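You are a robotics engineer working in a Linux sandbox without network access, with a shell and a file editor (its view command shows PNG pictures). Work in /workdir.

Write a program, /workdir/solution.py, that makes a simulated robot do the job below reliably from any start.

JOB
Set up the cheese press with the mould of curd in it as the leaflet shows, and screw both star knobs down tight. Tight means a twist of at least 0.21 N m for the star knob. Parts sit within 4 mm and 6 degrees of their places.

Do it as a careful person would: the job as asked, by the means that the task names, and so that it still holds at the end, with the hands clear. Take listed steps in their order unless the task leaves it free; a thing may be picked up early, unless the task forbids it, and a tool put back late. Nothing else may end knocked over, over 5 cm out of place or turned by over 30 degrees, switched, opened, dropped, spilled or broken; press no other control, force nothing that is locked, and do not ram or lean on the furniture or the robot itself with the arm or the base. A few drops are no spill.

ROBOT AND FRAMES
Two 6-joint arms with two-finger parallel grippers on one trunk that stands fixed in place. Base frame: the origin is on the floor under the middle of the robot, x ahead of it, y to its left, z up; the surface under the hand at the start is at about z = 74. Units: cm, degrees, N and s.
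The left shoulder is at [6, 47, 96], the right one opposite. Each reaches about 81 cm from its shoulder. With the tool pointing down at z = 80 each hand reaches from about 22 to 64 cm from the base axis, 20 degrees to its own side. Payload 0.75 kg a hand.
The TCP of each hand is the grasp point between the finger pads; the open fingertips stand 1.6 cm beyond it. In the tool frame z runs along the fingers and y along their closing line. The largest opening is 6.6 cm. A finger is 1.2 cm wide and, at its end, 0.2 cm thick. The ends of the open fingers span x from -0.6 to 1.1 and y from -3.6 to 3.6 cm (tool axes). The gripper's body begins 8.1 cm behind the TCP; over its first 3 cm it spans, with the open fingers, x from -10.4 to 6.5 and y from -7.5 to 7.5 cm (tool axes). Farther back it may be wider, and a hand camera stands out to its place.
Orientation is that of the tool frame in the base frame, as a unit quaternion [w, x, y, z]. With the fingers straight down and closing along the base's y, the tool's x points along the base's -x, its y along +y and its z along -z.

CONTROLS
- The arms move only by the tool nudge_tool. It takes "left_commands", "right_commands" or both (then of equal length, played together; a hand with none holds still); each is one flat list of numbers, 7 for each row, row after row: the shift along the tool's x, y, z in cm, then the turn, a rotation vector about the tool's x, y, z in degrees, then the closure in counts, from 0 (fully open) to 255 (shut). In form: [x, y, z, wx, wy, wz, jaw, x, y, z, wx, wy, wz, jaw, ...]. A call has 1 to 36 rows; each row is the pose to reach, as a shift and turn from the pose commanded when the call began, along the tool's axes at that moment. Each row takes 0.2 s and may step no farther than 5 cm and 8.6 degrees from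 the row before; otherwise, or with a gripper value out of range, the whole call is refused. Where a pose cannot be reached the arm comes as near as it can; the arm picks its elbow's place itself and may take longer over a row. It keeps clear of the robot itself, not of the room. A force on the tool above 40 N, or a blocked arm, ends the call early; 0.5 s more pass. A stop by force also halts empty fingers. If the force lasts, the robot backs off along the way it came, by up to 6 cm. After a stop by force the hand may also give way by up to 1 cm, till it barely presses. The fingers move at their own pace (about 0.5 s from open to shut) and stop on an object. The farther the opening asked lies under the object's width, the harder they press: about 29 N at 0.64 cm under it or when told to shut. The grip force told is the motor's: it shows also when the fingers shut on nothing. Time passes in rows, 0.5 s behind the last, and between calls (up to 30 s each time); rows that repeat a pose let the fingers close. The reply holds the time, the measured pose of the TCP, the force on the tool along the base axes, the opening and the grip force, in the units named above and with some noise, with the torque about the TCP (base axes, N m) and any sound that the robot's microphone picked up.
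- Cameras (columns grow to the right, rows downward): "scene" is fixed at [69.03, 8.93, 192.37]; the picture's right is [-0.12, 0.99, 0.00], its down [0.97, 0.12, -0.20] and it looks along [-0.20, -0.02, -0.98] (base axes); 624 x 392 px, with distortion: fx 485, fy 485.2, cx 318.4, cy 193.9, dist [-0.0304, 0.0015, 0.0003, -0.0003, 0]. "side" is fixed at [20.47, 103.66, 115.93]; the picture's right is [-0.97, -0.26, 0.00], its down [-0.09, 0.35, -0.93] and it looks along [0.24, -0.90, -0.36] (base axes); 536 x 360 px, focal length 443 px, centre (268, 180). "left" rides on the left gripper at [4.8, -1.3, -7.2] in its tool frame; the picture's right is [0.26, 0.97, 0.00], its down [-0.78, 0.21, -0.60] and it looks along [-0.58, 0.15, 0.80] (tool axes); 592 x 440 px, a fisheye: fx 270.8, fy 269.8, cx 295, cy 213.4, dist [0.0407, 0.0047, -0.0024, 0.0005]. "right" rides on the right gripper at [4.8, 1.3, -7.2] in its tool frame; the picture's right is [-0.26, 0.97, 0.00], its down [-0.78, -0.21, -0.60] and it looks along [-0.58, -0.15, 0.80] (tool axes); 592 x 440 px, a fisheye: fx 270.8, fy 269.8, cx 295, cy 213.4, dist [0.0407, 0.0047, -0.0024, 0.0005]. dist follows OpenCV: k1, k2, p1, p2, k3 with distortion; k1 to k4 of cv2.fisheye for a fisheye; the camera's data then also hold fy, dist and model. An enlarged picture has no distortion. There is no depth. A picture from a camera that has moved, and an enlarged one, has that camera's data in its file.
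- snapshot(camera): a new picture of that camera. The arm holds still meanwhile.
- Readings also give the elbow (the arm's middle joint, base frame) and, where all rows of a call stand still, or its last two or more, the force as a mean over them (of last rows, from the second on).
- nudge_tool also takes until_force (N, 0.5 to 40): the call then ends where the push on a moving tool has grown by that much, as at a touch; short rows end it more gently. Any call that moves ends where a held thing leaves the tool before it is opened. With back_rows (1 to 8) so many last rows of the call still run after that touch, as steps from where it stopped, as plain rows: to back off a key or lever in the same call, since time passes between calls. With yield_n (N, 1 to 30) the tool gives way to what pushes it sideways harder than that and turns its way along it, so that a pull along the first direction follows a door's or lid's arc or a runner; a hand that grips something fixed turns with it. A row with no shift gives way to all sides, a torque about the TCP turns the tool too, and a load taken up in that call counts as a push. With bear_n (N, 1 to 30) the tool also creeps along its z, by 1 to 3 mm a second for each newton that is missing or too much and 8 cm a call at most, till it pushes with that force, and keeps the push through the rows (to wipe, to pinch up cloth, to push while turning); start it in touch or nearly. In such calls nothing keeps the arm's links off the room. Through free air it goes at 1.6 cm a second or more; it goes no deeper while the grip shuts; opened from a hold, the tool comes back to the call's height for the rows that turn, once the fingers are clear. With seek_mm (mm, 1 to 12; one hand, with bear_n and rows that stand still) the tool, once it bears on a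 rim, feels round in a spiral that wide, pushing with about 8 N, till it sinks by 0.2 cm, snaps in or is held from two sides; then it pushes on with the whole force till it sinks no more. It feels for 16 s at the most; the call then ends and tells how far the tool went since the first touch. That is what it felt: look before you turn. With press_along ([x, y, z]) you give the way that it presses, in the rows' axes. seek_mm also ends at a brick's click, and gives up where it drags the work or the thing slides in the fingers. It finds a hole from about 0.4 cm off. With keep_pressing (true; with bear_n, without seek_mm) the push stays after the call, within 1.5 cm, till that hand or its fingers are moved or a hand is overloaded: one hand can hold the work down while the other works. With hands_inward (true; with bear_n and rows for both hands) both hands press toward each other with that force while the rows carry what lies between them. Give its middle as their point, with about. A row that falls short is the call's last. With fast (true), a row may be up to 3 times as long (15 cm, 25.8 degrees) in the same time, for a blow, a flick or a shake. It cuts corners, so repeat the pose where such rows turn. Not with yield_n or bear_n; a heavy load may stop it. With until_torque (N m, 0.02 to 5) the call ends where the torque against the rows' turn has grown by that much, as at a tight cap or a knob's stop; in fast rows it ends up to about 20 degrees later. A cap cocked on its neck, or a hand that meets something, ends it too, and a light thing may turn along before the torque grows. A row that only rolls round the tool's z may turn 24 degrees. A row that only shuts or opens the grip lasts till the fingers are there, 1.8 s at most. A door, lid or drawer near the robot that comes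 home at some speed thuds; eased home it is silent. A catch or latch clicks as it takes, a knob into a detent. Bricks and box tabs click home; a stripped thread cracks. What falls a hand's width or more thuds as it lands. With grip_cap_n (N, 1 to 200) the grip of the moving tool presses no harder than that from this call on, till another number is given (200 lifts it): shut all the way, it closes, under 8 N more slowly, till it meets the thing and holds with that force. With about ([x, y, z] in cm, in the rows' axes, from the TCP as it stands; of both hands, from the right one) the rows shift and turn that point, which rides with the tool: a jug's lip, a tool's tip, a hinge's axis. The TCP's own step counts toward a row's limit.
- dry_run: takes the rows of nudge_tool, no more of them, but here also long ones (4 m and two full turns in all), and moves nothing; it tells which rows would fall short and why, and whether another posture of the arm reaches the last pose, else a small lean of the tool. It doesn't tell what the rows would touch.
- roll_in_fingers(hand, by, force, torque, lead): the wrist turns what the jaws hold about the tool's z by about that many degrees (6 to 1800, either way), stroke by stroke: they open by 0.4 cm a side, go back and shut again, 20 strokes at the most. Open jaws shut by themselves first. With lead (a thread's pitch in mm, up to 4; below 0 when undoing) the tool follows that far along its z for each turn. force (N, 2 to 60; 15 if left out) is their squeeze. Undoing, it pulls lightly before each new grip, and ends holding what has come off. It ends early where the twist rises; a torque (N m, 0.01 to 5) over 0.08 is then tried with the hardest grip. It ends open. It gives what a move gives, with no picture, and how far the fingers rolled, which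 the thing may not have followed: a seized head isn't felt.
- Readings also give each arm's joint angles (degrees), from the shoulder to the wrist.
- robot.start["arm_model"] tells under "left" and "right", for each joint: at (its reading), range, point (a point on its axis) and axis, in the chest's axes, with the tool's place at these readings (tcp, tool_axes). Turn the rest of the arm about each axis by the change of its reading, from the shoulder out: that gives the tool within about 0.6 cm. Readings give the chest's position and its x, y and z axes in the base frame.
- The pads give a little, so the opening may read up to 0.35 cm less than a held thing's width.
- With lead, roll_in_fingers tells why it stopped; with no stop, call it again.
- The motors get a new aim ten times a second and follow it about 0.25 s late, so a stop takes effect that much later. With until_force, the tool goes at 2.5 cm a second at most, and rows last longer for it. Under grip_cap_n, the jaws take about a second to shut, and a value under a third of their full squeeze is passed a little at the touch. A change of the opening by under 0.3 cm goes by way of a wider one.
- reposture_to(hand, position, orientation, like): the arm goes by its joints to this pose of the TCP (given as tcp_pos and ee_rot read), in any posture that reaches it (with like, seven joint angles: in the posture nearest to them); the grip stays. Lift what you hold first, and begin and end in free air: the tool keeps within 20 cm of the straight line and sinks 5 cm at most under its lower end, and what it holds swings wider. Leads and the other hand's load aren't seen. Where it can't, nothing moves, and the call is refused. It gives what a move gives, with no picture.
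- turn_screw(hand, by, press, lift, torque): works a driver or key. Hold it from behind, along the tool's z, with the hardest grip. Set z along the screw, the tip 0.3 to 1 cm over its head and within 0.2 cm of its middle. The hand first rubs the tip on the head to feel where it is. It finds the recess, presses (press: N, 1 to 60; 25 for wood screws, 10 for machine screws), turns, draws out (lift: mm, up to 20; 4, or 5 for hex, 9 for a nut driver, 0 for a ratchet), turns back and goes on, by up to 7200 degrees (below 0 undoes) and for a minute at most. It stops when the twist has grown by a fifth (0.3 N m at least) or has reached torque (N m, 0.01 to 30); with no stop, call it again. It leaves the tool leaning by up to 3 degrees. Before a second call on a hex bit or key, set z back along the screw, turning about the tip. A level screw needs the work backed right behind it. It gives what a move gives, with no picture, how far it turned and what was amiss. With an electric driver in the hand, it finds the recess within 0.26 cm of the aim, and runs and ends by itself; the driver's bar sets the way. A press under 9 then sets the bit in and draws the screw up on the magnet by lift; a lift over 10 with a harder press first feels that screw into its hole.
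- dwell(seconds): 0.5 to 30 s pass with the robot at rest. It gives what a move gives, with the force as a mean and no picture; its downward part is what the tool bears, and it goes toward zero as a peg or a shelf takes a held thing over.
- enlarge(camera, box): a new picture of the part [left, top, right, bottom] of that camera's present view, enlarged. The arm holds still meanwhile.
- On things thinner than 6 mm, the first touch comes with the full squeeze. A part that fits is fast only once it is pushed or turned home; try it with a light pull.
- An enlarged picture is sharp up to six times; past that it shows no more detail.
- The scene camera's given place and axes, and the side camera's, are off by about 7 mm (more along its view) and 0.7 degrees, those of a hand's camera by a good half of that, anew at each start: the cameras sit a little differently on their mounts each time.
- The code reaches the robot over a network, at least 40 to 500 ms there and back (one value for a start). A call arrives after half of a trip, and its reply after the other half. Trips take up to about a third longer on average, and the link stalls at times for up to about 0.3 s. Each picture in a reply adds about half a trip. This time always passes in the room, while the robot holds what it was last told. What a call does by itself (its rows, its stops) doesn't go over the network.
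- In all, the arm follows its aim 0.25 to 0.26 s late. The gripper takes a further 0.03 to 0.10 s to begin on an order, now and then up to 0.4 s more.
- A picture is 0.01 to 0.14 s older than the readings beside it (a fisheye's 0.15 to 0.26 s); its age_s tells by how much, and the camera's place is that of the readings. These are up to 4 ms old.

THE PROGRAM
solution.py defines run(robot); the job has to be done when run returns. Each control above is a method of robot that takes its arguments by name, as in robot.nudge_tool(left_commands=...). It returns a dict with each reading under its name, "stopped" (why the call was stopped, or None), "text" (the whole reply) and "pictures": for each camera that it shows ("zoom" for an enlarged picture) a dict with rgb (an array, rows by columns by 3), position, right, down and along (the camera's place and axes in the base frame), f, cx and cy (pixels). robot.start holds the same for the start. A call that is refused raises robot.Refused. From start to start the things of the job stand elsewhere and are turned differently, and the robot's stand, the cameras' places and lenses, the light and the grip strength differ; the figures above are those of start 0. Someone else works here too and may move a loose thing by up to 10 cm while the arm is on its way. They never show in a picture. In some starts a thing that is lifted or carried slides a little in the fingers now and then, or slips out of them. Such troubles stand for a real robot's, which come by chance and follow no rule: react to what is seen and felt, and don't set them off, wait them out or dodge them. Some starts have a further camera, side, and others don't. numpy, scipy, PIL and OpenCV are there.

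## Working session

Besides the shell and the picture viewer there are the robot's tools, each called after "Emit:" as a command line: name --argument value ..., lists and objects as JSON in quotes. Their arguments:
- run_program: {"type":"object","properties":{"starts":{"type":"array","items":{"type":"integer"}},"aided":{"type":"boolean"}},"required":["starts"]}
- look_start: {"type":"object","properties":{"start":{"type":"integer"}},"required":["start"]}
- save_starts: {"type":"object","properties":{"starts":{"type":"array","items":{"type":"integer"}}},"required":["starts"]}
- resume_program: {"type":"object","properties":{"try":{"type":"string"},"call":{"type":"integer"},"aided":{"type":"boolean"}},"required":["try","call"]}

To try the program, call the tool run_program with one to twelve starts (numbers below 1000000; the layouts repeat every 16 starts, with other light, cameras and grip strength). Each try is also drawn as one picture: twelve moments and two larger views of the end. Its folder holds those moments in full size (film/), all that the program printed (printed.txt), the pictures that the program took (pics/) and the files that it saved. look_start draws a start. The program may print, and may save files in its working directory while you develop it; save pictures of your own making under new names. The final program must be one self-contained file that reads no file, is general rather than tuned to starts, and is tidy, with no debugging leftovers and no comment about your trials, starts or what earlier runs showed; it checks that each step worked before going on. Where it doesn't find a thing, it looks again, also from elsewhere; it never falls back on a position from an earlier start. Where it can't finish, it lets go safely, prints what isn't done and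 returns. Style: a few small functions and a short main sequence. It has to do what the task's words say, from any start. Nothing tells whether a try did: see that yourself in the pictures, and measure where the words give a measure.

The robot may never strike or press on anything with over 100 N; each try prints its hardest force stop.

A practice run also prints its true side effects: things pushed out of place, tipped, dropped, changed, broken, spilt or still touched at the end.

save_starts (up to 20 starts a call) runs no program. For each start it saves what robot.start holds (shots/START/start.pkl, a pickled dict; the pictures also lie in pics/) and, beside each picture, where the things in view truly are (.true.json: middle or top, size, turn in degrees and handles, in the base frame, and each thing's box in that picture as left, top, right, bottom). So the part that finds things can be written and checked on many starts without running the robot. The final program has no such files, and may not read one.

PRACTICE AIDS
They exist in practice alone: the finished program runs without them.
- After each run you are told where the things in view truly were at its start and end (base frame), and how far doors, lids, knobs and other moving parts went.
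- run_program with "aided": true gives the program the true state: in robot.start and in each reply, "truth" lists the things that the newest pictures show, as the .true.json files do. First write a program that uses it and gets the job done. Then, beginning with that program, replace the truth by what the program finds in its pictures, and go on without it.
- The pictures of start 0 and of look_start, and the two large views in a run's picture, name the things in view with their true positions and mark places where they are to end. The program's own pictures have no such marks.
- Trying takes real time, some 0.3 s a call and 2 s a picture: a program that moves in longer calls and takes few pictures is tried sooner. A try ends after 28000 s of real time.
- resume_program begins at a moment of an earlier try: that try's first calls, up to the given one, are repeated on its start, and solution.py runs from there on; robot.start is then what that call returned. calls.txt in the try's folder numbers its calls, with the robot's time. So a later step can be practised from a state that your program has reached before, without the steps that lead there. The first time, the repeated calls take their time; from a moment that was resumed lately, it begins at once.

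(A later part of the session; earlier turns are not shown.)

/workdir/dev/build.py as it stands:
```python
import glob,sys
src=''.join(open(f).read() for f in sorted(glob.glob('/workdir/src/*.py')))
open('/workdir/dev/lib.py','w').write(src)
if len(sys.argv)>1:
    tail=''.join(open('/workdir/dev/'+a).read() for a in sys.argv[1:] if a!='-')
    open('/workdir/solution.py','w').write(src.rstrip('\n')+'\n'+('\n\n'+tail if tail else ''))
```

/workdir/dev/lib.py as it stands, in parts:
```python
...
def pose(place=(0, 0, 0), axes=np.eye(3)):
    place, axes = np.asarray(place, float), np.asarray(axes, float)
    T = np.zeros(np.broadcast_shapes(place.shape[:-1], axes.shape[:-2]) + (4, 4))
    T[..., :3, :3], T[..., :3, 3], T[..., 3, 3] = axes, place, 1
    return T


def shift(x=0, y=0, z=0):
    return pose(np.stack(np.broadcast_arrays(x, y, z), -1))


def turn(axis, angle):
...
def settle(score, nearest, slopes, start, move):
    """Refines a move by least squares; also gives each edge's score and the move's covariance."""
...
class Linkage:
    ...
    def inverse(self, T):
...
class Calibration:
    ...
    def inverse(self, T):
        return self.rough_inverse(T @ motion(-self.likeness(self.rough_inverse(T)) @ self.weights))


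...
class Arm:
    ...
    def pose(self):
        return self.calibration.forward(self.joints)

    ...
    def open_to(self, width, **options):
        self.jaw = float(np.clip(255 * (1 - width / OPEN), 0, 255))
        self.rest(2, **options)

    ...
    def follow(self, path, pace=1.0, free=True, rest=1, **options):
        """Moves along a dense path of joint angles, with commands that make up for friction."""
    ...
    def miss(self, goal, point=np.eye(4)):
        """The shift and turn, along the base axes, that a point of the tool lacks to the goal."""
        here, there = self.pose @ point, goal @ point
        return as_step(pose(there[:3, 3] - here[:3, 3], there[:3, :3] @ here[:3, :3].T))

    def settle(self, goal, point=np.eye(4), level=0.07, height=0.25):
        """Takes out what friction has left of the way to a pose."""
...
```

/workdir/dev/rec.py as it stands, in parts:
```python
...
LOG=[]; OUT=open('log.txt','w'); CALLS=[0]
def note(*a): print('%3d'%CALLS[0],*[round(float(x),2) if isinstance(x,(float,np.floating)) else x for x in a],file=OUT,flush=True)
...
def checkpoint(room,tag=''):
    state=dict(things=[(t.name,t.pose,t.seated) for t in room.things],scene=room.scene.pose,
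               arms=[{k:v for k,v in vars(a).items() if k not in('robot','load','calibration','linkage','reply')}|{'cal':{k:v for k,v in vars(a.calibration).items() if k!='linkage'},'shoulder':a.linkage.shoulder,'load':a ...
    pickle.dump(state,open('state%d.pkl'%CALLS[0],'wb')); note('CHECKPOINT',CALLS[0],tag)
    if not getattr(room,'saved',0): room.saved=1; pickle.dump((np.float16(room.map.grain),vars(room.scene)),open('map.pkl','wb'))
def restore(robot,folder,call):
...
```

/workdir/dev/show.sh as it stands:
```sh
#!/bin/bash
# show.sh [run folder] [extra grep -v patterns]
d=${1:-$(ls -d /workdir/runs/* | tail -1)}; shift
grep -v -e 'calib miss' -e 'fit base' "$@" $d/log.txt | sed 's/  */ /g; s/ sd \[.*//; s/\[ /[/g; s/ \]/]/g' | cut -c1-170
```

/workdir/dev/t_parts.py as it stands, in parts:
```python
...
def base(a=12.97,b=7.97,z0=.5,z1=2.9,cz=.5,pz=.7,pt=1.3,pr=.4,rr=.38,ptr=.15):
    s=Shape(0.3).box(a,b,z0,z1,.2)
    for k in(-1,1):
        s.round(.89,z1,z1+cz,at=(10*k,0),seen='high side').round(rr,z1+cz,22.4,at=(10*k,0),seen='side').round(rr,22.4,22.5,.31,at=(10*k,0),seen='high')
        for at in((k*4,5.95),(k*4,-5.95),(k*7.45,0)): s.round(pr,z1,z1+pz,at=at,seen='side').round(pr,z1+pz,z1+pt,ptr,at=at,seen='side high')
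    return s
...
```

```bash
cd /workdir; dev/show.sh
```

```text
271 survey base(52.1,10.3,74.0,85) grid(52.5,10.1,77.6,85) foll(52.2,10.4,83.2,85) pan(52.0,10.3,77.0,-95) bar(52.1,10.3,89.8,85) moul(52.2,10.5,78.2,55) bloc(52.2,10.2,8
271 PLAN washer right -30 16.02 [-0.82 -0.22 1.03]
272 jaw 4.4 -> 4.41 0.1
277 fit washer match 0.84 n 133 moved [-0.03 -0.03 -0.04 0. 0. 0.]
278 moved [-0.17 0.01 -0.28 -0.07 0.5 0.32] F [2.5, 1.0, 2.9]
279 settled [-0.05 0.05 -0.13 -0.11 0.34 0.31]
280 moved [0.09 -0.02 -0.05 -0.23 -0.17 0.27] F [-5.7, -4.2, 2.5]
280 settled [0.09 -0.02 -0.05 -0.23 -0.17 0.27]
281 jaw 0 -> 2.5 29.1
282 moved [0.09 0.03 0.04 0.03 -0.06 -0.27] F [0.1, 0.6, -2.8]
285 fit washer match 0.9 n 95 moved [0.01 0.02 -0.02 -0.17 0.16 -0.04]
285 fit washer match 0.87 n 98 moved [0. 0.03 -0.01 2.95 2.36 -0.31]
285 TRUTH [([58.2, -16.9, 82.2], -97.0, 1), ([53.1, -16.2, 76.0], -97.0, 0)]
285 CHECKPOINT 285 picked
289 fit washer match 0.86 n 94 moved [-0. 0.02 -0.06 1.49 3.64 0.31]
289 fit washer match 0.88 n 99 moved [0. 0.03 -0.03 2.27 4.21 -0.3]
290 moved [-0.09 -0.03 -0.03 0.11 -0.06 -0.05] F [-7.4, -10.9, -3.8]
292 settled [-0.01 0.01 0.18 0.12 -0.31 0.07]
295 fit washer match 0.86 n 95 moved [0.01 0.02 -0.06 1.5 2.43 -0.25]
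295 fit washer match 0.89 n 99 moved [0.01 0.03 -0.05 2.26 4.05 -0.05]
295 settled [-0. -0.01 0.26 0.69 -1.43 0.63]
296 moved [-0.1 -0.03 -1.79 -1.08 0.89 -0.2] F [4.1, 5.5, 7.0]
299 fit washer match 0.89 n 95 moved [-0. 0.02 -0.1 1.32 4.56 0.53]
299 fit washer match 0.89 n 99 moved [0. 0.02 -0.05 2.48 3.73 -1.27]
300 jaw 4.4 -> 4.41 0.0
301 moved [0.06 -0.02 -0.24 -0.14 0.25 -0.03] F [-7.8, -11.0, -4.6]
304 fit washer match 0.86 n 126 moved [-0.1 -0.13 -1.28 0.53 -0.95 -0.03]
304 RESULT [0.09 -0.1 0. 1.99 -3.99 1.11]
304 TRUTH [([50.9, -0.9, 95.2], -92.0, 0), ([53.1, -16.2, 76.0], -97.0, 0)]
304 CHECKPOINT 304 put
304 PLAN star knob right 35 20.64 [-0.14 0.25 2.62]
305 jaw 4.7 -> 4.67 0.1
310 fit star knob match 0.74 n 186 moved [-0.05 0.13 0.2 0. 0. -0.3]
311 moved [-0.16 -0.2 -0.17 -0.66 0. -0.05] F [-1.0, -2.2, 1.8]
313 settled [0.05 0.01 0.15 -0.5 -0.06 -0.09]
314 moved [0.19 -0.04 0.04 -0.16 -0.08 0.09] F [-3.8, -6.1, 1.6]
320 moved [0.02 0.02 0.02 0.21 0.04 -0.03] F [-1.4, -2.7, -2.0]
320 settled [0.02 0.02 0.02 0.21 0.04 -0.03]
321 jaw 0 -> 3.17 28.8
322 moved [0.1 -0.01 0.13 -0.03 -0.39 -0.11] F [-0.8, -1.0, -2.8]
325 fit star knob match 0.71 n 179 moved [0.02 0.05 -0.1 0.12 -0.27 0.12]
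325 fit star knob match 0.75 n 179 moved [0.01 0.05 -0.09 0.12 -0.36 0.14]
325 TRUTH [([67.9, -21.1, 75.1], 33.0, 0), ([37.3, -14.3, 81.1], 33.0, 1)]
325 CHECKPOINT 325 picked
330 fit star knob match 0.69 n 180 moved [0.01 0.04 -0.11 0.14 -0.35 0.21]
330 fit star knob match 0.74 n 180 moved [0.01 0.04 -0.11 0.09 -0.32 0.2]
331 moved [0. -0.03 0.07 0.05 0.11 0.21] F [10.7, 8.9, 2.1]
331 settled [0. -0.03 0.07 0.05 0.11 0.21]
334 fit star knob match 0.69 n 179 moved [0.01 0.05 -0.11 0.12 -0.33 0.17]
334 fit star knob match 0.73 n 179 moved [0. 0.05 -0.11 0.08 -0.37 0.19]
334 TRUTH [([67.9, -21.1, 75.1], 33.0, 0), ([50.9, -0.7, 98.0], 162.0, 0)]
337 settled [0.05 0.04 -0.06 0.02 0.07 0.05]
337 REL [[0.9659258262890684, -0.25881904510252074, 0.0, -10.000000000000002], [0.2588190451025208, 0.9659258262890684, 0.0, 7.105427357601002e-15], [0.0, 0.0, 1.0, 22.50
337 CHECKPOINT 337 over rod
338 moved [0.03 -0.01 -0.56 -0.36 0.21 0.3] F [1.9, 2.7, -1.7]
341 fit star knob match 0.69 n 181 moved [0.01 0.04 -0.11 0.11 -0.24 0.2]
341 fit star knob match 0.73 n 179 moved [0.01 0.04 -0.11 0.09 -0.22 0.24]
341 TRUTH [([67.9, -21.1, 75.1], 33.0, 0), ([50.9, -0.9, 97.2], 162.0, 0)]
341 CHECKPOINT 341 on rod
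342 turned [0.04 -0.22 -0.56 -0.23 0.35 -0.69] [-0.08, 0.07, 0.12] [-5.1, -7.9, 0.5]
345 fit star knob match 0.67 n 181 moved [0.01 0.04 -0.13 0.08 -0.03 0.28]
345 fit star knob match 0.71 n 179 moved [0.01 0.04 -0.13 0. 0.1 0.34]
345 TRUTH [([67.9, -21.1, 75.1], 33.0, 0), ([50.8, -0.9, 97.2], 99.0, 0)]
345 CHECKPOINT 345 turned
345 cpu 11.85
```

```bash
cd /workdir; grep REL runs/015_start0/log.txt | cut -c1-400; cat > dev/x_c.py <<'E'
def main(robot):
    room=restore(robot,'015_start0',345); arm=room.arms[1]; knob,grip=arm.load
    rel=shift(-10,0,0)@turn('z',-15); z=22.05
    aim=lambda z,a: room.base.pose@rel@shift(z=z)@turn('z',a)@inv(grip)
    rel=shift(-10,0,0)@turn('z',15)
    note('start miss',arm.miss(aim(z,-32),grip))
    arm.load=None
    for k in range(45):
        arm.open_to(4.4)
        arm.follow(arm.calibration.inverse(aim(z,np.linspace(-32,28,31))),.9); m0=arm.miss(aim(z,28),grip)
        if norm(m0[:2])>.15 or abs(m0[2])>.25: arm.settle(aim(z,28),grip,level=.15)
        arm.open_to(0); w=arm.width; M0=arm.reply['right_moment']
        arm.follow(arm.calibration.inverse(aim(z-.03,np.linspace(28,-32,31))),.6,free=False,rest=2)
        note('STROKE',k,w,arm.width,'miss',arm.miss(aim(z,-32),grip),'M',M0[2],arm.reply['right_moment'],'F',arm.reply['right_contact_force'])
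        if k%3==2:
            robot.snapshot(camera='right'); t=[t for t in LOG[-1][2]['truth'] if 'knob' in t['name'] and t['centre'][2]>90]
            if t: z=t[0]['centre'][2]-1.15-74; note('KNOB',t[0]['centre'],t[0]['yaw'],t[0]['tilt'],[(u['name'][-4:],u['foot_top_z']) for u in LOG[-1][2]['truth'] if u['centre'][2]>89])
            checkpoint(room,str(z))
E
python3 dev/build.py rec.py x_c.py
```

```text
337 REL [[0.9659258262890684, -0.25881904510252074, 0.0, -10.000000000000002], [0.2588190451025208, 0.9659258262890684, 0.0, 7.105427357601002e-15], [0.0, 0.0, 1.0, 22.500000000000014], [0.0, 0.0, 0.0, 1.0]]
```

Emit:
resume_program --try "015_start0" --call 345 --aided true

```text
start 0: the program ran to its end; ended at 882 s after 196 calls; force stops 0; side effects: cp nut1 is still touched; picture: runs/016_start0/film.png
truly, at the start (base frame, cm): press base middle [51.7, 9.1, 85.2], turned -95.0 degrees; whey pan middle [39.0, 34.9, 75.2], turned 7.0 degrees; draining grid middle [59.7, 36.3, 76.1], turned -81.0 degrees; cheese mould middle [73.1, -33.5, 77.6], turned -21.0 degrees; follower middle [37.7, -28.2, 76.0], turned -100.0 degrees; pressing block middle [29.5, -9.1, 76.8], turned -40.0 degrees; cross bar middle [42.2, 50.5, 75.0], turned -16.0 degrees; spring middle [39.3, -4.4, 75.6], turned -119.0 degrees; brass washer middle [58.1, -16.8, 76.0], turned -97.0 degrees; spring middle [66.0, 11.5, 75.6], turned -151.0 degrees; brass washer middle [53.1, -16.2, 76.0], turned -97.0 degrees; star knob middle [67.9, -21.1, 75.1], turned 33.0 degrees; star knob middle [37.5, -14.4, 75.1], turned 32.0 degrees; peg board middle [55.6, -17.0, 75.2], turned 173.0 degrees
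truly, at the end (base frame, cm): press base middle [51.7, 9.1, 85.2], turned -95.0 degrees; whey pan middle [51.8, 9.0, 78.3], turned -95.0 degrees; draining grid middle [51.8, 9.0, 79.6], turned -95.0 degrees; cheese mould middle [51.7, 9.1, 81.9], turned 35.0 degrees; follower middle [51.7, 9.2, 85.3], turned -14.0 degrees; pressing block middle [51.7, 9.1, 86.9], turned 0.0 degrees; cross bar middle [51.7, 9.1, 90.8], turned 85.0 degrees; spring middle [50.9, -0.9, 93.0], turned -154.0 degrees; brass washer middle [50.8, -1.0, 94.8], turned -92.0 degrees; spring middle [66.0, 11.5, 75.6], turned -151.0 degrees; brass washer middle [53.1, -16.2, 76.0], turned -97.0 degrees; star knob middle [67.9, -21.1, 75.1], turned 33.0 degrees; star knob middle [50.8, -0.9, 96.3], turned -68.0 degrees; peg board middle [55.6, -17.0, 75.2], turned 173.0 degrees; leaflet middle [83.3, 7.4, 87.3], turned -90.0 degrees; folded green t-shirt middle [46.2, 95.5, 77.1], turned -89.0 degrees
```

```bash
cd /workdir; dev/show.sh "" -e jaw -e settled -e moved -e CHECKP
```

```text
345 start miss [0.04 -0.01 -0.19 -0.24 0.09 -0.64]
349 STROKE 0 3.16 3.16 miss [-0.1 -0.04 -0.02 -0. -0.12 0.09] M -0.07 [0.3, -0.15, 0.12] F [-7.6, -11.2, -1.1]
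353 STROKE 1 3.18 3.18 miss [-0.16 -0.04 0.03 0.06 0.35 -0.51] M -0.01 [0.14, 0.0, 0.15] F [-2.6, -5.9, -2.1]
357 STROKE 2 3.14 3.14 miss [-0.16 -0.06 0.04 0.09 0.22 -0.43] M -0.06 [0.11, -0.14, 0.13] F [-3.7, -6.5, -3.7]
358 KNOB [50.8, -0.9, 97.1] -80.0 0 [(' bar', [89.7, 91.8]), ('ring', [91.7, 95.0]), ('sher', [94.9, 95.5]), ('knob', [96.0, 98.3])]
362 STROKE 3 3.17 3.17 miss [-0.12 -0.02 0.02 -0.05 0.07 0.02] M -0.05 [0.23, 0.1, 0.14] F [-5.2, -9.0, -1.6]
366 STROKE 4 3.14 3.17 miss [-0.04 -0.05 0. -0.16 -0.03 -0.21] M -0.03 [0.18, 0.04, 0.15] F [-6.6, -9.6, -1.8]
370 STROKE 5 3.13 3.13 miss [0. -0.05 0.03 -0.05 0.25 -0.46] M 0.02 [0.04, 0.06, 0.12] F [-4.8, -8.1, -1.5]
371 KNOB [50.8, -0.9, 97.1] 101.0 0 [(' bar', [89.6, 91.8]), ('ring', [91.6, 94.8]), ('sher', [94.8, 95.3]), ('knob', [95.9, 98.2])]
375 STROKE 6 3.17 3.17 miss [-0.08 -0.07 0.04 -0.06 -0.07 -0.12] M 0.0 [0.15, 0.02, 0.07] F [-7.3, -9.7, -1.9]
379 STROKE 7 3.15 3.15 miss [-0.11 -0.07 -0.09 -0.2 0.11 -0.12] M -0.01 [0.13, 0.07, 0.12] F [-3.9, -5.8, -1.6]
383 STROKE 8 3.15 3.15 miss [-0.1 -0.04 0.04 -0.01 0.34 -0.1] M -0.06 [0.11, 0.07, 0.14] F [-4.6, -8.1, -0.7]
384 KNOB [50.8, -0.9, 97.0] -79.0 0 [(' bar', [89.6, 91.8]), ('ring', [91.6, 94.8]), ('sher', [94.8, 95.3]), ('knob', [95.8, 98.1])]
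388 STROKE 9 3.16 3.16 miss [-0.1 -0.08 0.05 0.11 0.22 -0.19] M 0.0 [0.09, -0.2, 0.13] F [-3.8, -7.2, -2.1]
392 STROKE 10 3.14 3.14 miss [-0.08 -0.05 0.01 0.05 0.15 0.06] M -0.04 [0.29, -0.04, 0.12] F [-5.5, -9.7, -2.4]
396 STROKE 11 3.15 3.15 miss [-0.13 -0.04 0.06 0.01 0.25 -0.44] M -0.02 [0.11, -0.01, 0.11] F [-1.4, -5.2, -3.8]
397 KNOB [50.8, -0.9, 96.9] 101.0 0 [(' bar', [89.6, 91.8]), ('ring', [91.6, 94.8]), ('sher', [94.8, 95.3]), ('knob', [95.8, 98.1])]
402 STROKE 12 3.13 3.13 miss [-0.09 -0.05 -0.13 -0.18 0.23 -0.41] M 0.0 [0.13, -0.08, 0.13] F [-4.0, -7.7, 0.5]
406 STROKE 13 3.16 3.16 miss [-0.07 -0.04 0.01 0.06 -0.01 -0.37] M -0.07 [0.11, 0.03, 0.11] F [-4.2, -7.2, -2.7]
410 STROKE 14 3.15 3.15 miss [-0.03 -0.06 0.03 -0.17 0.22 -0.13] M -0.08 [0.13, -0.01, 0.11] F [-3.7, -8.1, 0.1]
411 KNOB [50.8, -0.9, 96.9] -77.0 0 [(' bar', [89.6, 91.8]), ('ring', [91.6, 94.8]), ('sher', [94.8, 95.3]), ('knob', [95.7, 98.0])]
415 STROKE 15 3.13 3.11 miss [-0.06 -0.02 -0.09 -0.15 0.25 0.18] M -0.03 [0.24, 0.05, 0.1] F [-5.3, -9.7, -1.0]
419 STROKE 16 3.14 3.15 miss [-0.01 -0.11 0.01 -0.01 -0.14 0.03] M 0.0 [0.27, -0.09, 0.1] F [-5.6, -9.8, -2.2]
423 STROKE 17 3.14 3.13 miss [-0.14 -0.03 0.08 0.08 0.13 -0.23] M -0.05 [0.15, 0.05, 0.12] F [-4.1, -7.6, -0.7]
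424 KNOB [50.8, -0.9, 96.8] 103.0 0 [(' bar', [89.6, 91.8]), ('ring', [91.6, 94.8]), ('sher', [94.8, 95.3]), ('knob', [95.7, 98.0])]
428 STROKE 18 3.12 3.12 miss [-0.11 -0.05 0.05 0.09 -0. -0.2] M -0.11 [0.18, -0.05, 0.11] F [-2.9, -7.6, -0.2]
432 STROKE 19 3.14 3.14 miss [-0.03 -0.1 -0.01 -0.07 0.11 -0.17] M -0.08 [0.24, -0.01, 0.1] F [-6.3, -10.0, -0.7]
436 STROKE 20 3.15 3.15 miss [-0.08 -0.07 0.03 0.04 0.07 0.14] M -0.01 [0.28, -0.1, 0.09] F [-4.0, -8.9, -1.2]
437 KNOB [50.8, -0.9, 96.7] -76.0 0 [(' bar', [89.6, 91.8]), ('ring', [91.6, 94.8]), ('sher', [94.8, 95.3]), ('knob', [95.6, 97.9])]
441 STROKE 21 3.13 3.13 miss [-0.12 -0.06 0. 0.02 0.26 0.1] M 0.01 [0.23, -0.21, 0.13] F [-5.6, -8.0, -2.6]
445 STROKE 22 3.14 3.13 miss [-0.09 -0.05 -0. -0.17 0.48 -0.17] M -0.1 [0.12, 0.02, 0.12] F [-3.3, -7.4, 0.8]
449 STROKE 23 3.14 3.13 miss [-0.17 -0.05 0.02 -0.11 0.17 0.06] M -0.03 [0.24, 0.1, 0.14] F [-5.6, -8.6, -3.3]
450 KNOB [50.8, -0.9, 96.7] 104.0 0 [(' bar', [89.6, 91.8]), ('ring', [91.6, 94.8]), ('sher', [94.8, 95.3]), ('knob', [95.5, 97.8])]
454 STROKE 24 3.14 3.1 miss [-0.12 -0.02 0.04 -0.14 0.15 0.01] M -0.05 [0.2, 0.09, 0.11] F [-4.6, -7.8, -3.2]
458 STROKE 25 3.12 3.13 miss [-0.21 0. 0.04 -0.11 0.15 -0.15] M -0.06 [0.1, -0.05, 0.11] F [-3.9, -7.3, -2.4]
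462 STROKE 26 3.13 3.13 miss [0.01 -0.04 0.07 -0.05 0.09 -0.14] M 0.03 [0.1, 0.04, 0.08] F [-6.0, -8.1, -3.1]
463 KNOB [50.8, -0.9, 96.6] -74.0 0 [(' bar', [89.6, 91.8]), ('ring', [91.6, 94.8]), ('sher', [94.8, 95.3]), ('knob', [95.5, 97.8])]
467 STROKE 27 3.13 3.13 miss [-0.01 -0.05 0.08 -0.04 0.02 -0.01] M -0.06 [0.01, 0.19, 0.04] F [3.5, 2.4, -0.3]
471 STROKE 28 3.1 3.1 miss [-0.11 -0.03 0.07 -0.07 -0.04 0.13] M -0.03 [0.28, -0.07, 0.1] F [-4.5, -7.8, -3.5]
475 STROKE 29 3.14 3.14 miss [-0.06 -0. 0.07 -0.14 0.19 -0.34] M 0.02 [0.17, 0.01, 0.11] F [-3.9, -6.5, -3.2]
476 KNOB [50.8, -0.9, 96.6] 108.0 0 [(' bar', [89.6, 91.8]), ('ring', [91.6, 94.8]), ('sher', [94.8, 95.3]), ('knob', [95.4, 97.7])]
480 STROKE 30 3.11 3.09 miss [-0.05 -0.04 -0.01 -0.32 0.25 0.24] M 0.03 [0.39, 0.04, 0.13] F [-3.8, -8.7, -3.3]
484 STROKE 31 3.1 3.08 miss [-0.12 -0.02 0.04 -0.27 0.25 -0.] M -0.02 [0.28, -0.06, 0.11] F [-3.5, -6.5, -2.6]
488 STROKE 32 3.06 3.06 miss [-0.11 -0.06 0.04 -0.23 0.25 -0.3] M -0.04 [0.19, -0.07, 0.16] F [-4.9, -7.7, -2.0]
489 KNOB [50.8, -0.9, 96.5] -70.0 0 [(' bar', [89.6, 91.8]), ('ring', [91.6, 94.9]), ('sher', [94.8, 95.4]), ('knob', [95.4, 97.7])]
493 STROKE 33 3.1 3.1 miss [-0.09 -0.05 -0.09 -0.09 0.42 -0.17] M -0.06 [0.19, 0.02, 0.11] F [-4.0, -7.9, -0.6]
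497 STROKE 34 3.08 3.07 miss [-0.07 -0.1 -0.07 -0.12 0.22 -0.09] M 0.05 [0.15, 0.13, 0.11] F [-4.1, -6.3, -0.9]
501 STROKE 35 3.05 3.05 miss [-0.05 -0.07 -0.01 -0.25 0.32 -0.1] M 0.02 [0.13, 0.12, 0.12] F [-4.0, -7.7, -2.9]
502 KNOB [50.8, -0.9, 96.4] 111.0 0 [(' bar', [89.5, 91.9]), ('ring', [91.6, 94.8]), ('sher', [94.8, 95.3]), ('knob', [95.3, 97.6])]
506 STROKE 36 3.09 3.09 miss [0.01 -0.06 0.1 0.07 -0.04 -0.14] M -0.03 [0.18, 0.04, 0.13] F [-4.4, -9.2, -2.7]
510 STROKE 37 3.11 3.11 miss [-0.14 -0.04 -0.11 -0.21 0.26 -0.08] M 0.0 [0.21, -0.04, 0.14] F [-5.1, -7.8, -2.8]
514 STROKE 38 3.12 3.11 miss [-0.01 -0.05 -0.02 -0.05 0.14 -0.18] M -0.02 [0.07, 0.09, 0.1] F [-6.2, -8.9, -0.7]
515 KNOB [50.8, -0.9, 96.4] -69.0 0 [(' bar', [89.5, 92.0]), ('ring', [91.5, 94.7]), ('sher', [94.7, 95.2]), ('knob', [95.2, 97.5])]
519 STROKE 39 3.08 3.08 miss [-0.18 -0.05 0.08 -0.18 0.26 0.04] M -0.01 [0.28, 0.03, 0.14] F [-1.9, -5.8, -4.6]
523 STROKE 40 3.08 3.08 miss [-0.09 0. -0.08 0.03 0.09 -0.21] M -0.04 [0.13, 0.08, 0.12] F [-3.3, -6.6, 0.4]
527 STROKE 41 3.07 3.07 miss [-0.04 -0.07 0. -0.1 0.32 -0.4] M -0.11 [0.11, 0.07, 0.11] F [-3.7, -8.1, -2.0]
528 KNOB [50.8, -0.9, 96.3] 112.0 0 [(' bar', [89.4, 92.2]), ('ring', [91.4, 94.7]), ('sher', [94.6, 95.2]), ('knob', [95.2, 97.5])]
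532 STROKE 42 3.09 3.1 miss [-0.15 0. -0.03 0.1 0.04 0.1] M -0.07 [0.15, -0.16, 0.11] F [-5.0, -9.3, -0.6]
536 STROKE 43 3.1 3.1 miss [-0.04 -0.03 0.01 -0.06 0.26 -0.1] M -0.05 [0.12, 0.1, 0.11] F [-2.7, -6.7, -1.4]
540 STROKE 44 3.08 3.08 miss [-0.11 -0.04 -0.08 -0.25 0.05 0.16] M -0.07 [0.22, 0.12, 0.06] F [-7.4, -10.8, -0.8]
541 KNOB [50.8, -0.9, 96.3] -68.0 0 [(' bar', [89.3, 92.3]), ('ring', [91.3, 94.6]), ('sher', [94.5, 95.1]), ('knob', [95.1, 97.4])]
541 cpu 2.43
```

```bash
cd /workdir && ls . src dev data runs && wc -l src/*.py
```

```text
.:
data
dev
pics
runs
shots
solution.py
src
start0

data:
hand
parts
sv0
sv1
sv10
sv11
sv12
sv2
sv3
sv4
sv5
sv6
sv7
sv8
sv9

dev:
an1.py
an2.py
an3.py
an_joint.py
an_tau.py
base0.py
build.py
cam0.py
fits.py
kin.py
lib.py
loc0.py
mont.py
rec.py
show.sh
t_base.py
t_col.py
t_find.py
t_finger.py
t_parts.py
t_parts2.py
t_plan.py
t_spring.py
tools.py
tr.py
x_a.py
x_b.py
x_c.py
x_survey.py

runs:
002_start0
004_start0
005_start0
006_start0
007_start0
008_start0
008_start16
009_start0
009_start16
010_start0
010_start1
010_start10
010_start11
010_start2
010_start3
010_start4
010_start5
010_start6
010_start7
010_start8
010_start9
011_start0
012_start0
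013_start0
014_start0
015_start0
016_start0

src:
a_geometry.py
b_shapes.py
c_parts.py
d_vision.py
e_table.py
f_survey.py
g_arm.py
h_room.py
i_plan.py
j_skills.py
   84 src/a_geometry.py
  103 src/b_shapes.py
  142 src/c_parts.py
  162 src/d_vision.py
  132 src/e_table.py
  118 src/f_survey.py
  222 src/g_arm.py
  162 src/h_room.py
  121 src/i_plan.py
   51 src/j_skills.py
 1297 total
```

```bash
cd /workdir && cat src/a_geometry.py src/b_shapes.py src/c_parts.py
```

```text
"""Sets up the cheese press as its leaflet shows and screws both star knobs tight.

Lengths are in cm and angles in degrees. A pose is a 4 x 4 matrix in the frame of a map of
the table's wood grain, which also tells the hand cameras where they truly are.
"""
import itertools
from functools import cached_property, lru_cache

import cv2
import numpy as np
from numpy.linalg import inv, norm
from scipy.optimize import least_squares
from scipy.spatial.transform import Rotation

cv2.setNumThreads(1)
TABLE = 74.0
RANDOM = np.random.default_rng(0)


class Trouble(Exception):
    """A step did not work out."""


# ---------------------------------------------------------------- poses

def pose(place=(0, 0, 0), axes=np.eye(3)):
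    place, axes = np.asarray(place, float), np.asarray(axes, float)
    T = np.zeros(np.broadcast_shapes(place.shape[:-1], axes.shape[:-2]) + (4, 4))
    T[..., :3, :3], T[..., :3, 3], T[..., 3, 3] = axes, place, 1
    return T


def shift(x=0, y=0, z=0):
    return pose(np.stack(np.broadcast_arrays(x, y, z), -1))


def turn(axis, angle):
    i, j = {"x": (1, 2), "y": (2, 0), "z": (0, 1)}[axis]
    angle = np.radians(angle)
    T = np.tile(np.eye(4), np.shape(angle) + (1, 1))
    T[..., i, i] = T[..., j, j] = np.cos(angle)
    T[..., j, i], T[..., i, j] = np.sin(angle), -np.sin(angle)
    return T


def motion(step):
    """The pose for a shift and a rotation vector, six numbers in all."""
    step = np.asarray(step, float)
    return pose(step[..., :3], Rotation.from_rotvec(step[..., 3:], degrees=True).as_matrix())


def as_step(T):
    return np.concatenate([T[..., :3, 3], Rotation.from_matrix(T[..., :3, :3]).as_rotvec(degrees=True)], -1)


def between(A, B):
    """The step from pose A to pose B, along the axes of A."""
    return as_step(inv(A) @ B)


def carry(T, points):
    return points @ np.swapaxes(T[..., :3, :3], -1, -2) + (T[:3, 3] if T.ndim == 2 else T[:, None, :3, 3])


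def heading(T):
    return np.degrees(np.arctan2(T[1, 0] - T[0, 1], T[0, 0] + T[1, 1]))


def slant(T):
    return np.degrees(np.arccos(np.clip(T[2, 2], -1, 1)))


def upright(T):
    return pose(T[:3, 3]) @ turn("z", heading(T))


def unit(v):
    return v / np.maximum(norm(v, axis=-1, keepdims=True), 1e-9)


def wrap(angle, period=360):
    return (angle + period / 2) % period - period / 2


# ---------------------------------------------------------------- shapes

class Shape:
    """Solids, which hide and obstruct, and the edges that a camera sees of them."""

    def __init__(self, spacing=0.5, detail=0.015):
        self.spacing, self.detail = spacing, detail
        self.solids = np.zeros((0, 13), np.float32)
        self.edges = np.zeros((0, 7))
        self.points = np.zeros((0, 3))

    def wire(self, path, radius=0.0, seen=True):
        """An edge along a path, or both outlines of a round bar along it."""
        path = np.asarray(path, float)
        way = np.r_[0, np.cumsum(norm(np.diff(path, axis=0), axis=1))]
        count = max(2, int(way[-1] / self.spacing))
        at = (np.arange(count) + 0.5) / count * way[-1]
        along = lambda s: np.stack([np.interp(s, way, column) for column in path.T], -1)
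        radii = np.interp(at, way, np.broadcast_to(radius, way.shape))
        samples = np.c_[along(at), unit(along(at + 0.02) - along(at - 0.02)), radii]
        self.points = np.r_[self.points, samples[:, :3]]
        if seen:
            self.edges = np.r_[self.edges, samples, samples[radii > 0] * [1, 1, 1, 1, 1, 1, -1]]
        return self

    def outline(self, x, y, z, a, b, r, seen=True):
        """A level rectangle with half sides a and b and corners of radius r."""
        angle = np.radians(np.arange(4)[:, None] * 90 + np.linspace(0.01, 89.99, 13)).ravel()
        c, s = np.cos(angle), np.sin(angle)
        path = np.c_[x + np.sign(c) * (a - r) + r * c, y + np.sign(s) * (b - r) + r * s, z + 0 * c]
        return self.wire(np.r_[path, path[:1]], seen=seen)

    def taper(self, low, high, wall=0.0, seen="low high side"):
        """The solid between two outlines; with a wall it is hollow."""
        self.solids = np.r_[self.solids, np.float32([[*low, *high, wall]])]
        self.outline(*low, seen="low" in seen).outline(*high, seen="high" in seen)
        if wall:
            self.outline(*high[:3], *np.maximum(np.array(high[3:]) - wall, 0), seen="high" in seen)
        corners = {tuple((x + i * (a - r), y + j * (b - r), z) for x, y, z, a, b, r in (low, high))
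                   for i in (-1, 1) for j in (-1, 1)}
        for corner in sorted(corners):
            self.wire(corner, (low[5], high[5]), seen="side" in seen)
        return self

    def box(self, a, b, z0, z1, r=0.0, at=(0, 0), **more):
        return self.taper((*at, z0, a, b, r), (*at, z1, a, b, r), **more)

    def round(self, r, z0, z1, top=None, at=(0, 0), **more):
        return self.taper((*at, z0, r, r, r), (*at, z1, *[top or r] * 3), **more)

    def ring(self, r, z, at=(0, 0)):
        return self.outline(*at, z, r, r, r)

    @cached_property
    def middle(self):
        return (self.points.max(0) + self.points.min(0)) / 2

    @cached_property
    def half(self):
        return np.ptp(self.points, axis=0) / 2 + 0.2

    @cached_property
    def probes(self):
        """The outermost points, thinned out."""
        points = self.points[np.argsort(-norm(self.points - self.middle, axis=1))]
        return points[np.unique(points // 0.9, axis=0, return_index=True)[1]]

    def distance(self, points, within):
        """The distance of points from the solids, where it is less than `within`."""
        result = np.full(len(points), within, np.float32)
        near = np.all(abs(points - self.middle) < self.half + within, 1)
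        px, py, pz = np.float32(points[near].T[:, :, None])
        low, high, wall = self.solids.T[:6, None], self.solids.T[6:12, None], self.solids[:, 12]
        x, y, _, a, b, r = low + np.clip((pz - low[2]) / (high[2] - low[2]), 0, 1) * (high - low)
        corner = lambda u, v: np.hypot(np.maximum(u, 0), np.maximum(v, 0)) + np.minimum(np.maximum(u, v), 0)
        side = corner(abs(px - x) - a + r, abs(py - y) - b + r) - r
        side = np.where(wall > 0, abs(side + wall / 2) - wall / 2, side)
        result[near] = corner(side, np.maximum(low[2] - pz, pz - high[2])).min(1, initial=within)
        return result


def clearance(shape, poses, other, place, within):
    """The gaps between a shape at some poses and another shape, where they are less than `within`."""
    relative, gaps = inv(place) @ poses, np.full(len(poses), float(within))
    near = np.all(abs(carry(relative, shape.middle[None])[:, 0] - other.middle) < other.half + norm(shape.half) + within, 1)
    if near.any():
        for a, b, T in ((shape, other, relative[near]), (other, shape, inv(relative[near]))):
            found = b.distance(carry(T, a.probes).reshape(-1, 3), within).reshape(len(T), -1)
            gaps[near] = np.minimum(gaps[near], found.min(1))
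    return gaps


def in_sight(points, eye, solids):
    """Which points no solid hides from the eye; solids are given as shape, pose and margin."""
    steps = np.minimum(0.9 * 1.09 ** np.arange(40) - 0.85, norm(eye - points, axis=1)[:, None] - 3.5)
    trace = points[:, None] + steps[..., None] * unit(eye - points)[:, None]
    free = np.ones(len(points), bool)
    for shape, place, margin in solids:
        gaps = shape.distance(carry(inv(place), trace[free].reshape(-1, 3)), margin + 0.1)
        free[free] = gaps.reshape(-1, 40).min(1) > margin
    return free


# ---------------------------------------------------------------- the parts; x is the long side, z = 0 the foot

PLATE_TOP, ROD_TOP, ROD_SPAN = 2.95, 22.5, 10.0
SIDES = (-1, 1)


def base_shape():
    shape = Shape(0.4).box(12.97, 7.97, 0.4, PLATE_TOP, 0.2)
    for k in SIDES:
        at = (k * ROD_SPAN, 0)
        shape.round(0.89, PLATE_TOP, 3.4, at=at, seen="high side").round(0.37, 3.4, ROD_TOP - 0.1, at=at, seen="side")
        shape.round(0.37, ROD_TOP - 0.1, ROD_TOP, 0.31, at=at, seen="high")
        for at in ((4 * k, 5.95), (4 * k, -5.95), (7.45 * k, 0)):
            shape.round(0.4, PLATE_TOP, 3.6, at=at, seen="side").round(0.4, 3.6, 4.15, 0.12, at=at, seen="side high")
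    return shape


def grid_shape():
    shape = Shape(0.4).box(6.55, 5.05, 0, 0.7)
    for k in SIDES:
        shape.box(0.22, 1.5, 0.7, 4.18, at=(5.88 * k, 0), seen="high side")
        for at in ((3.25 * k, 3.25), (3.25 * k, -3.25)):
            shape.round(0.4, 0.7, 1.4, at=at, seen="side").round(0.4, 1.4, 2.1, 0.1, at=at, seen="")
    for k in range(-4, 5, 2):
        shape.outline(1.1 * k, 0, 0.7, 0.195, 4.0, 0)
    return shape


def knob_shape():
    shape = Shape(0.12).round(0.88, 0, 1.1, seen="low side").round(1.42, 1.1, 2.08, seen="")
    angle = np.radians(np.arange(0, 361, 5))
    rim = (1.565 + 0.145 * np.cos(6 * angle))[:, None] * np.c_[np.cos(angle), np.sin(angle)]
    for z in (1.09, 2.07):
        shape.wire(np.c_[rim, 0 * angle + z])
    for lobe in rim[:-1:12]:
        shape.round(0.45, 1.1, 2.08, at=lobe * (1 - 0.45 / 1.71), seen="side")
    return shape


def spring_shape():
    shape = Shape(0.15, detail=0.035).round(0.75, 0.15, 3.05, wall=0.16, seen="side")
    angle = np.radians(np.arange(0, 361, 10))
    for z in (0.2, 3.0):
        shape.wire(np.c_[0.665 * np.cos(angle), 0.665 * np.sin(angle), 0 * angle + z], 0.085)
    return shape


def board_shape():
    shape = Shape(0.4).box(5.5, 8, 0, 0.8)
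    for k in SIDES:
        shape.round(0.9, 0.8, 1.8, at=(2.5 * k, -0.5), seen="side")
        shape.round(0.36, 0.8, 2.4, at=(2.5 * k, -5.5), seen="side high")
    return shape


@lru_cache(maxsize=64)
def finger_shape(width):
    """The two fingers in the tool's frame, without their roots."""
    shape = Shape(0.25)
    for k in SIDES:
        shape.taper((-0.13, k * (width / 2 + 1.56), -3.5, 1.89, 1.0, 0), (0.35, k * (width / 2 + 0.05), 1.6, 0.5, 0.05, 0),
                    seen="high side")
    return shape


@lru_cache(maxsize=64)
def palm_shape(width, side):
    """The roots of the fingers, the rail, the cameras and the wrist."""
    shape = Shape(1.0).box(2.4, 7.5, -11.1, -8.1).box(3.2, 3.2, -HAND - 2, -11.1, 1.5)
    for k in SIDES:
        shape.taper((0.1, k * (width / 2 + 1.9), -5.0, 2.6, 1.15, 0), (-0.1, k * (width / 2 + 1.56), -3.4, 1.95, 1.0, 0))
        shape.box(2.7, 1.15, -8.1, -5.0, 0.3, (0.15, k * (width / 2 + 1.9)))
    return shape.box(1.4, 1.3, -10.0, -7.1, at=(5.2, -1.4 if side == "left" else 1.4)).box(2.6, 2.3, -14, -8.1, at=(-7.9, 0))


HAND = 19.97
FOREARM_SHAPE = Shape(1.5).box(17, 3.2, -3.2, 3.2, 1.0, (15, 0))
BASE, GRID, KNOB, SPRING, BOARD = base_shape(), grid_shape(), knob_shape(), spring_shape(), board_shape()
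PAN = Shape(0.4).box(6.97, 5.48, 0, 2.4, 0.6, wall=0.24, seen="low high").box(6.8, 5.3, 0, 0.25, 0.6, seen="")
MOULD = Shape(0.3).round(4.1, 0, 7.2, wall=0.24).round(3.82, 0, 5.1, seen="")
FOLLOWER = Shape(0.25).round(3.6, 0, 0.69).round(1.1, 0.69, 3.8, seen="high side").round(1.1, 3.8, 4, 0.9, seen="high")
BLOCK = Shape(0.25).round(2.4, 0, 5.6)
BAR = Shape(0.3).box(12, 2, 0, 1.97).ring(0.5, 1.97, (ROD_SPAN, 0)).ring(0.5, 1.97, (-ROD_SPAN, 0))
WASHER = Shape(0.12).round(1.4, 0, 0.5).ring(0.58, 0.5)
LEAFLET = Shape(1.0).taper((9.6, 0, 0, 9.6, 21, 0), (13.6, 0, 26.5, 0.2, 21, 0), seen="low side")
STAND = Shape(2.0).box(9, 70, 0, 9.5, at=(9, 0))
SPINS = np.arange(0, 360, 15)


class Kind:
    """A kind of thing: its shape, its looks from above, and how it may be gripped.

    `period` is the turn after which it looks the same, 0 if it is round. `colour` is that of
    its `face` (half sides, corner radius, height) against the table. `holds` lists the places
    for the pads (x, y, z, heading of the tool); there the thing is `thick`, and the fingertips
    reach `beyond` that place.
    """

    def __init__(self, name, shape, period, colour, face, holds=(), thick=0.0, beyond=0.8):
        self.name, self.shape, self.period, self.colour, self.face = name, shape, period, colour, face
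        self.holds, self.thick, self.beyond = np.array(holds, float), thick, beyond
        self.radius = norm(shape.half[:2]) if period > 60 else shape.half[0]


def all_round(height, spins=SPINS):
    return [(0, 0, height, spin) for spin in spins]


def along(places, y, height):
    return [(x, y, height, spin) for x in places for spin in (0, 180)]


def across(x, places, height):
    return [(x, y, height, spin) for y in places for spin in (90, 270)]


KINDS = {kind.name: kind for kind in (
    Kind("base", BASE, 180, (-0.36, -0.34, 0.42), (13, 8, 0.2, PLATE_TOP)),
    Kind("leaflet", LEAFLET, 360, (0.35, -0.33, 0.42), (7, 21, 0, 6.2)),
    Kind("peg board", BOARD, 360, (-0.72, 0.02, -0.08), (5.5, 8, 0, 0.8)),
    Kind("draining grid", GRID, 180, (-0.42, -0.82, 0.77), (6.55, 5.05, 0, 0.7),
         across(5.88, [0], 3.1) + across(-5.88, [0], 3.1), 0.5, 1.0),
    Kind("follower", FOLLOWER, 0, (-0.44, -0.98, 0.85), (3.6, 3.6, 3.6, 0.7), all_round(3.0), 2.2),
    Kind("whey pan", PAN, 180, (0.25, -0.29, 0.3), (7, 5.5, 0.6, 2.0),
         [hold for k in SIDES for hold in along([-3, 0, 3], 5.36 * k, 1.75) + across(6.85 * k, [-2.5, 0, 2.5], 1.75)], 0.3),
    Kind("cross bar", BAR, 180, (0.23, -0.2, 0.14), (12, 2, 0, 2), along(range(-6, 7, 2), 0, 1.3), 4.0, 0.7),
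    Kind("mould", MOULD, 0, (0.08, -0.34, 0.25), (4.1, 4.1, 4.1, 4.2),
         [(3.95 * np.cos(np.radians(a)), 3.95 * np.sin(np.radians(a)), 6.55, a + 90 * k) for a in SPINS for k in SIDES], 0.3),
    Kind("pressing block", BLOCK, 0, (0.28, -0.21, 0.19), (2.4, 2.4, 2.4, 4.2), all_round(4.2), 4.8, 1.0),
    Kind("star knob", KNOB, 60, (-1.08, -0.23, 0.35), (1.5, 1.5, 1.5, 2.1), all_round(1.6, range(0, 360, 60)), 3.1, 0.6),
    Kind("washer", WASHER, 0, (-0.45, -0.09, -0.8), (1.4, 1.4, 1.4, 0.5), all_round(0.25), 2.8, 0.5),
    Kind("spring", SPRING, 0, (0.0, -0.27, 0.35), (0.8, 0.8, 0.8, 1.7), all_round(2.2), 1.6))}


class Thing:
    """One thing in the room; it is `seated` once it has its place in the press."""

    def __init__(self, kind, place):
        self.kind, self.name, self.shape, self.pose = kind, kind.name, kind.shape, place
        self.seated = kind.name == "base"
```

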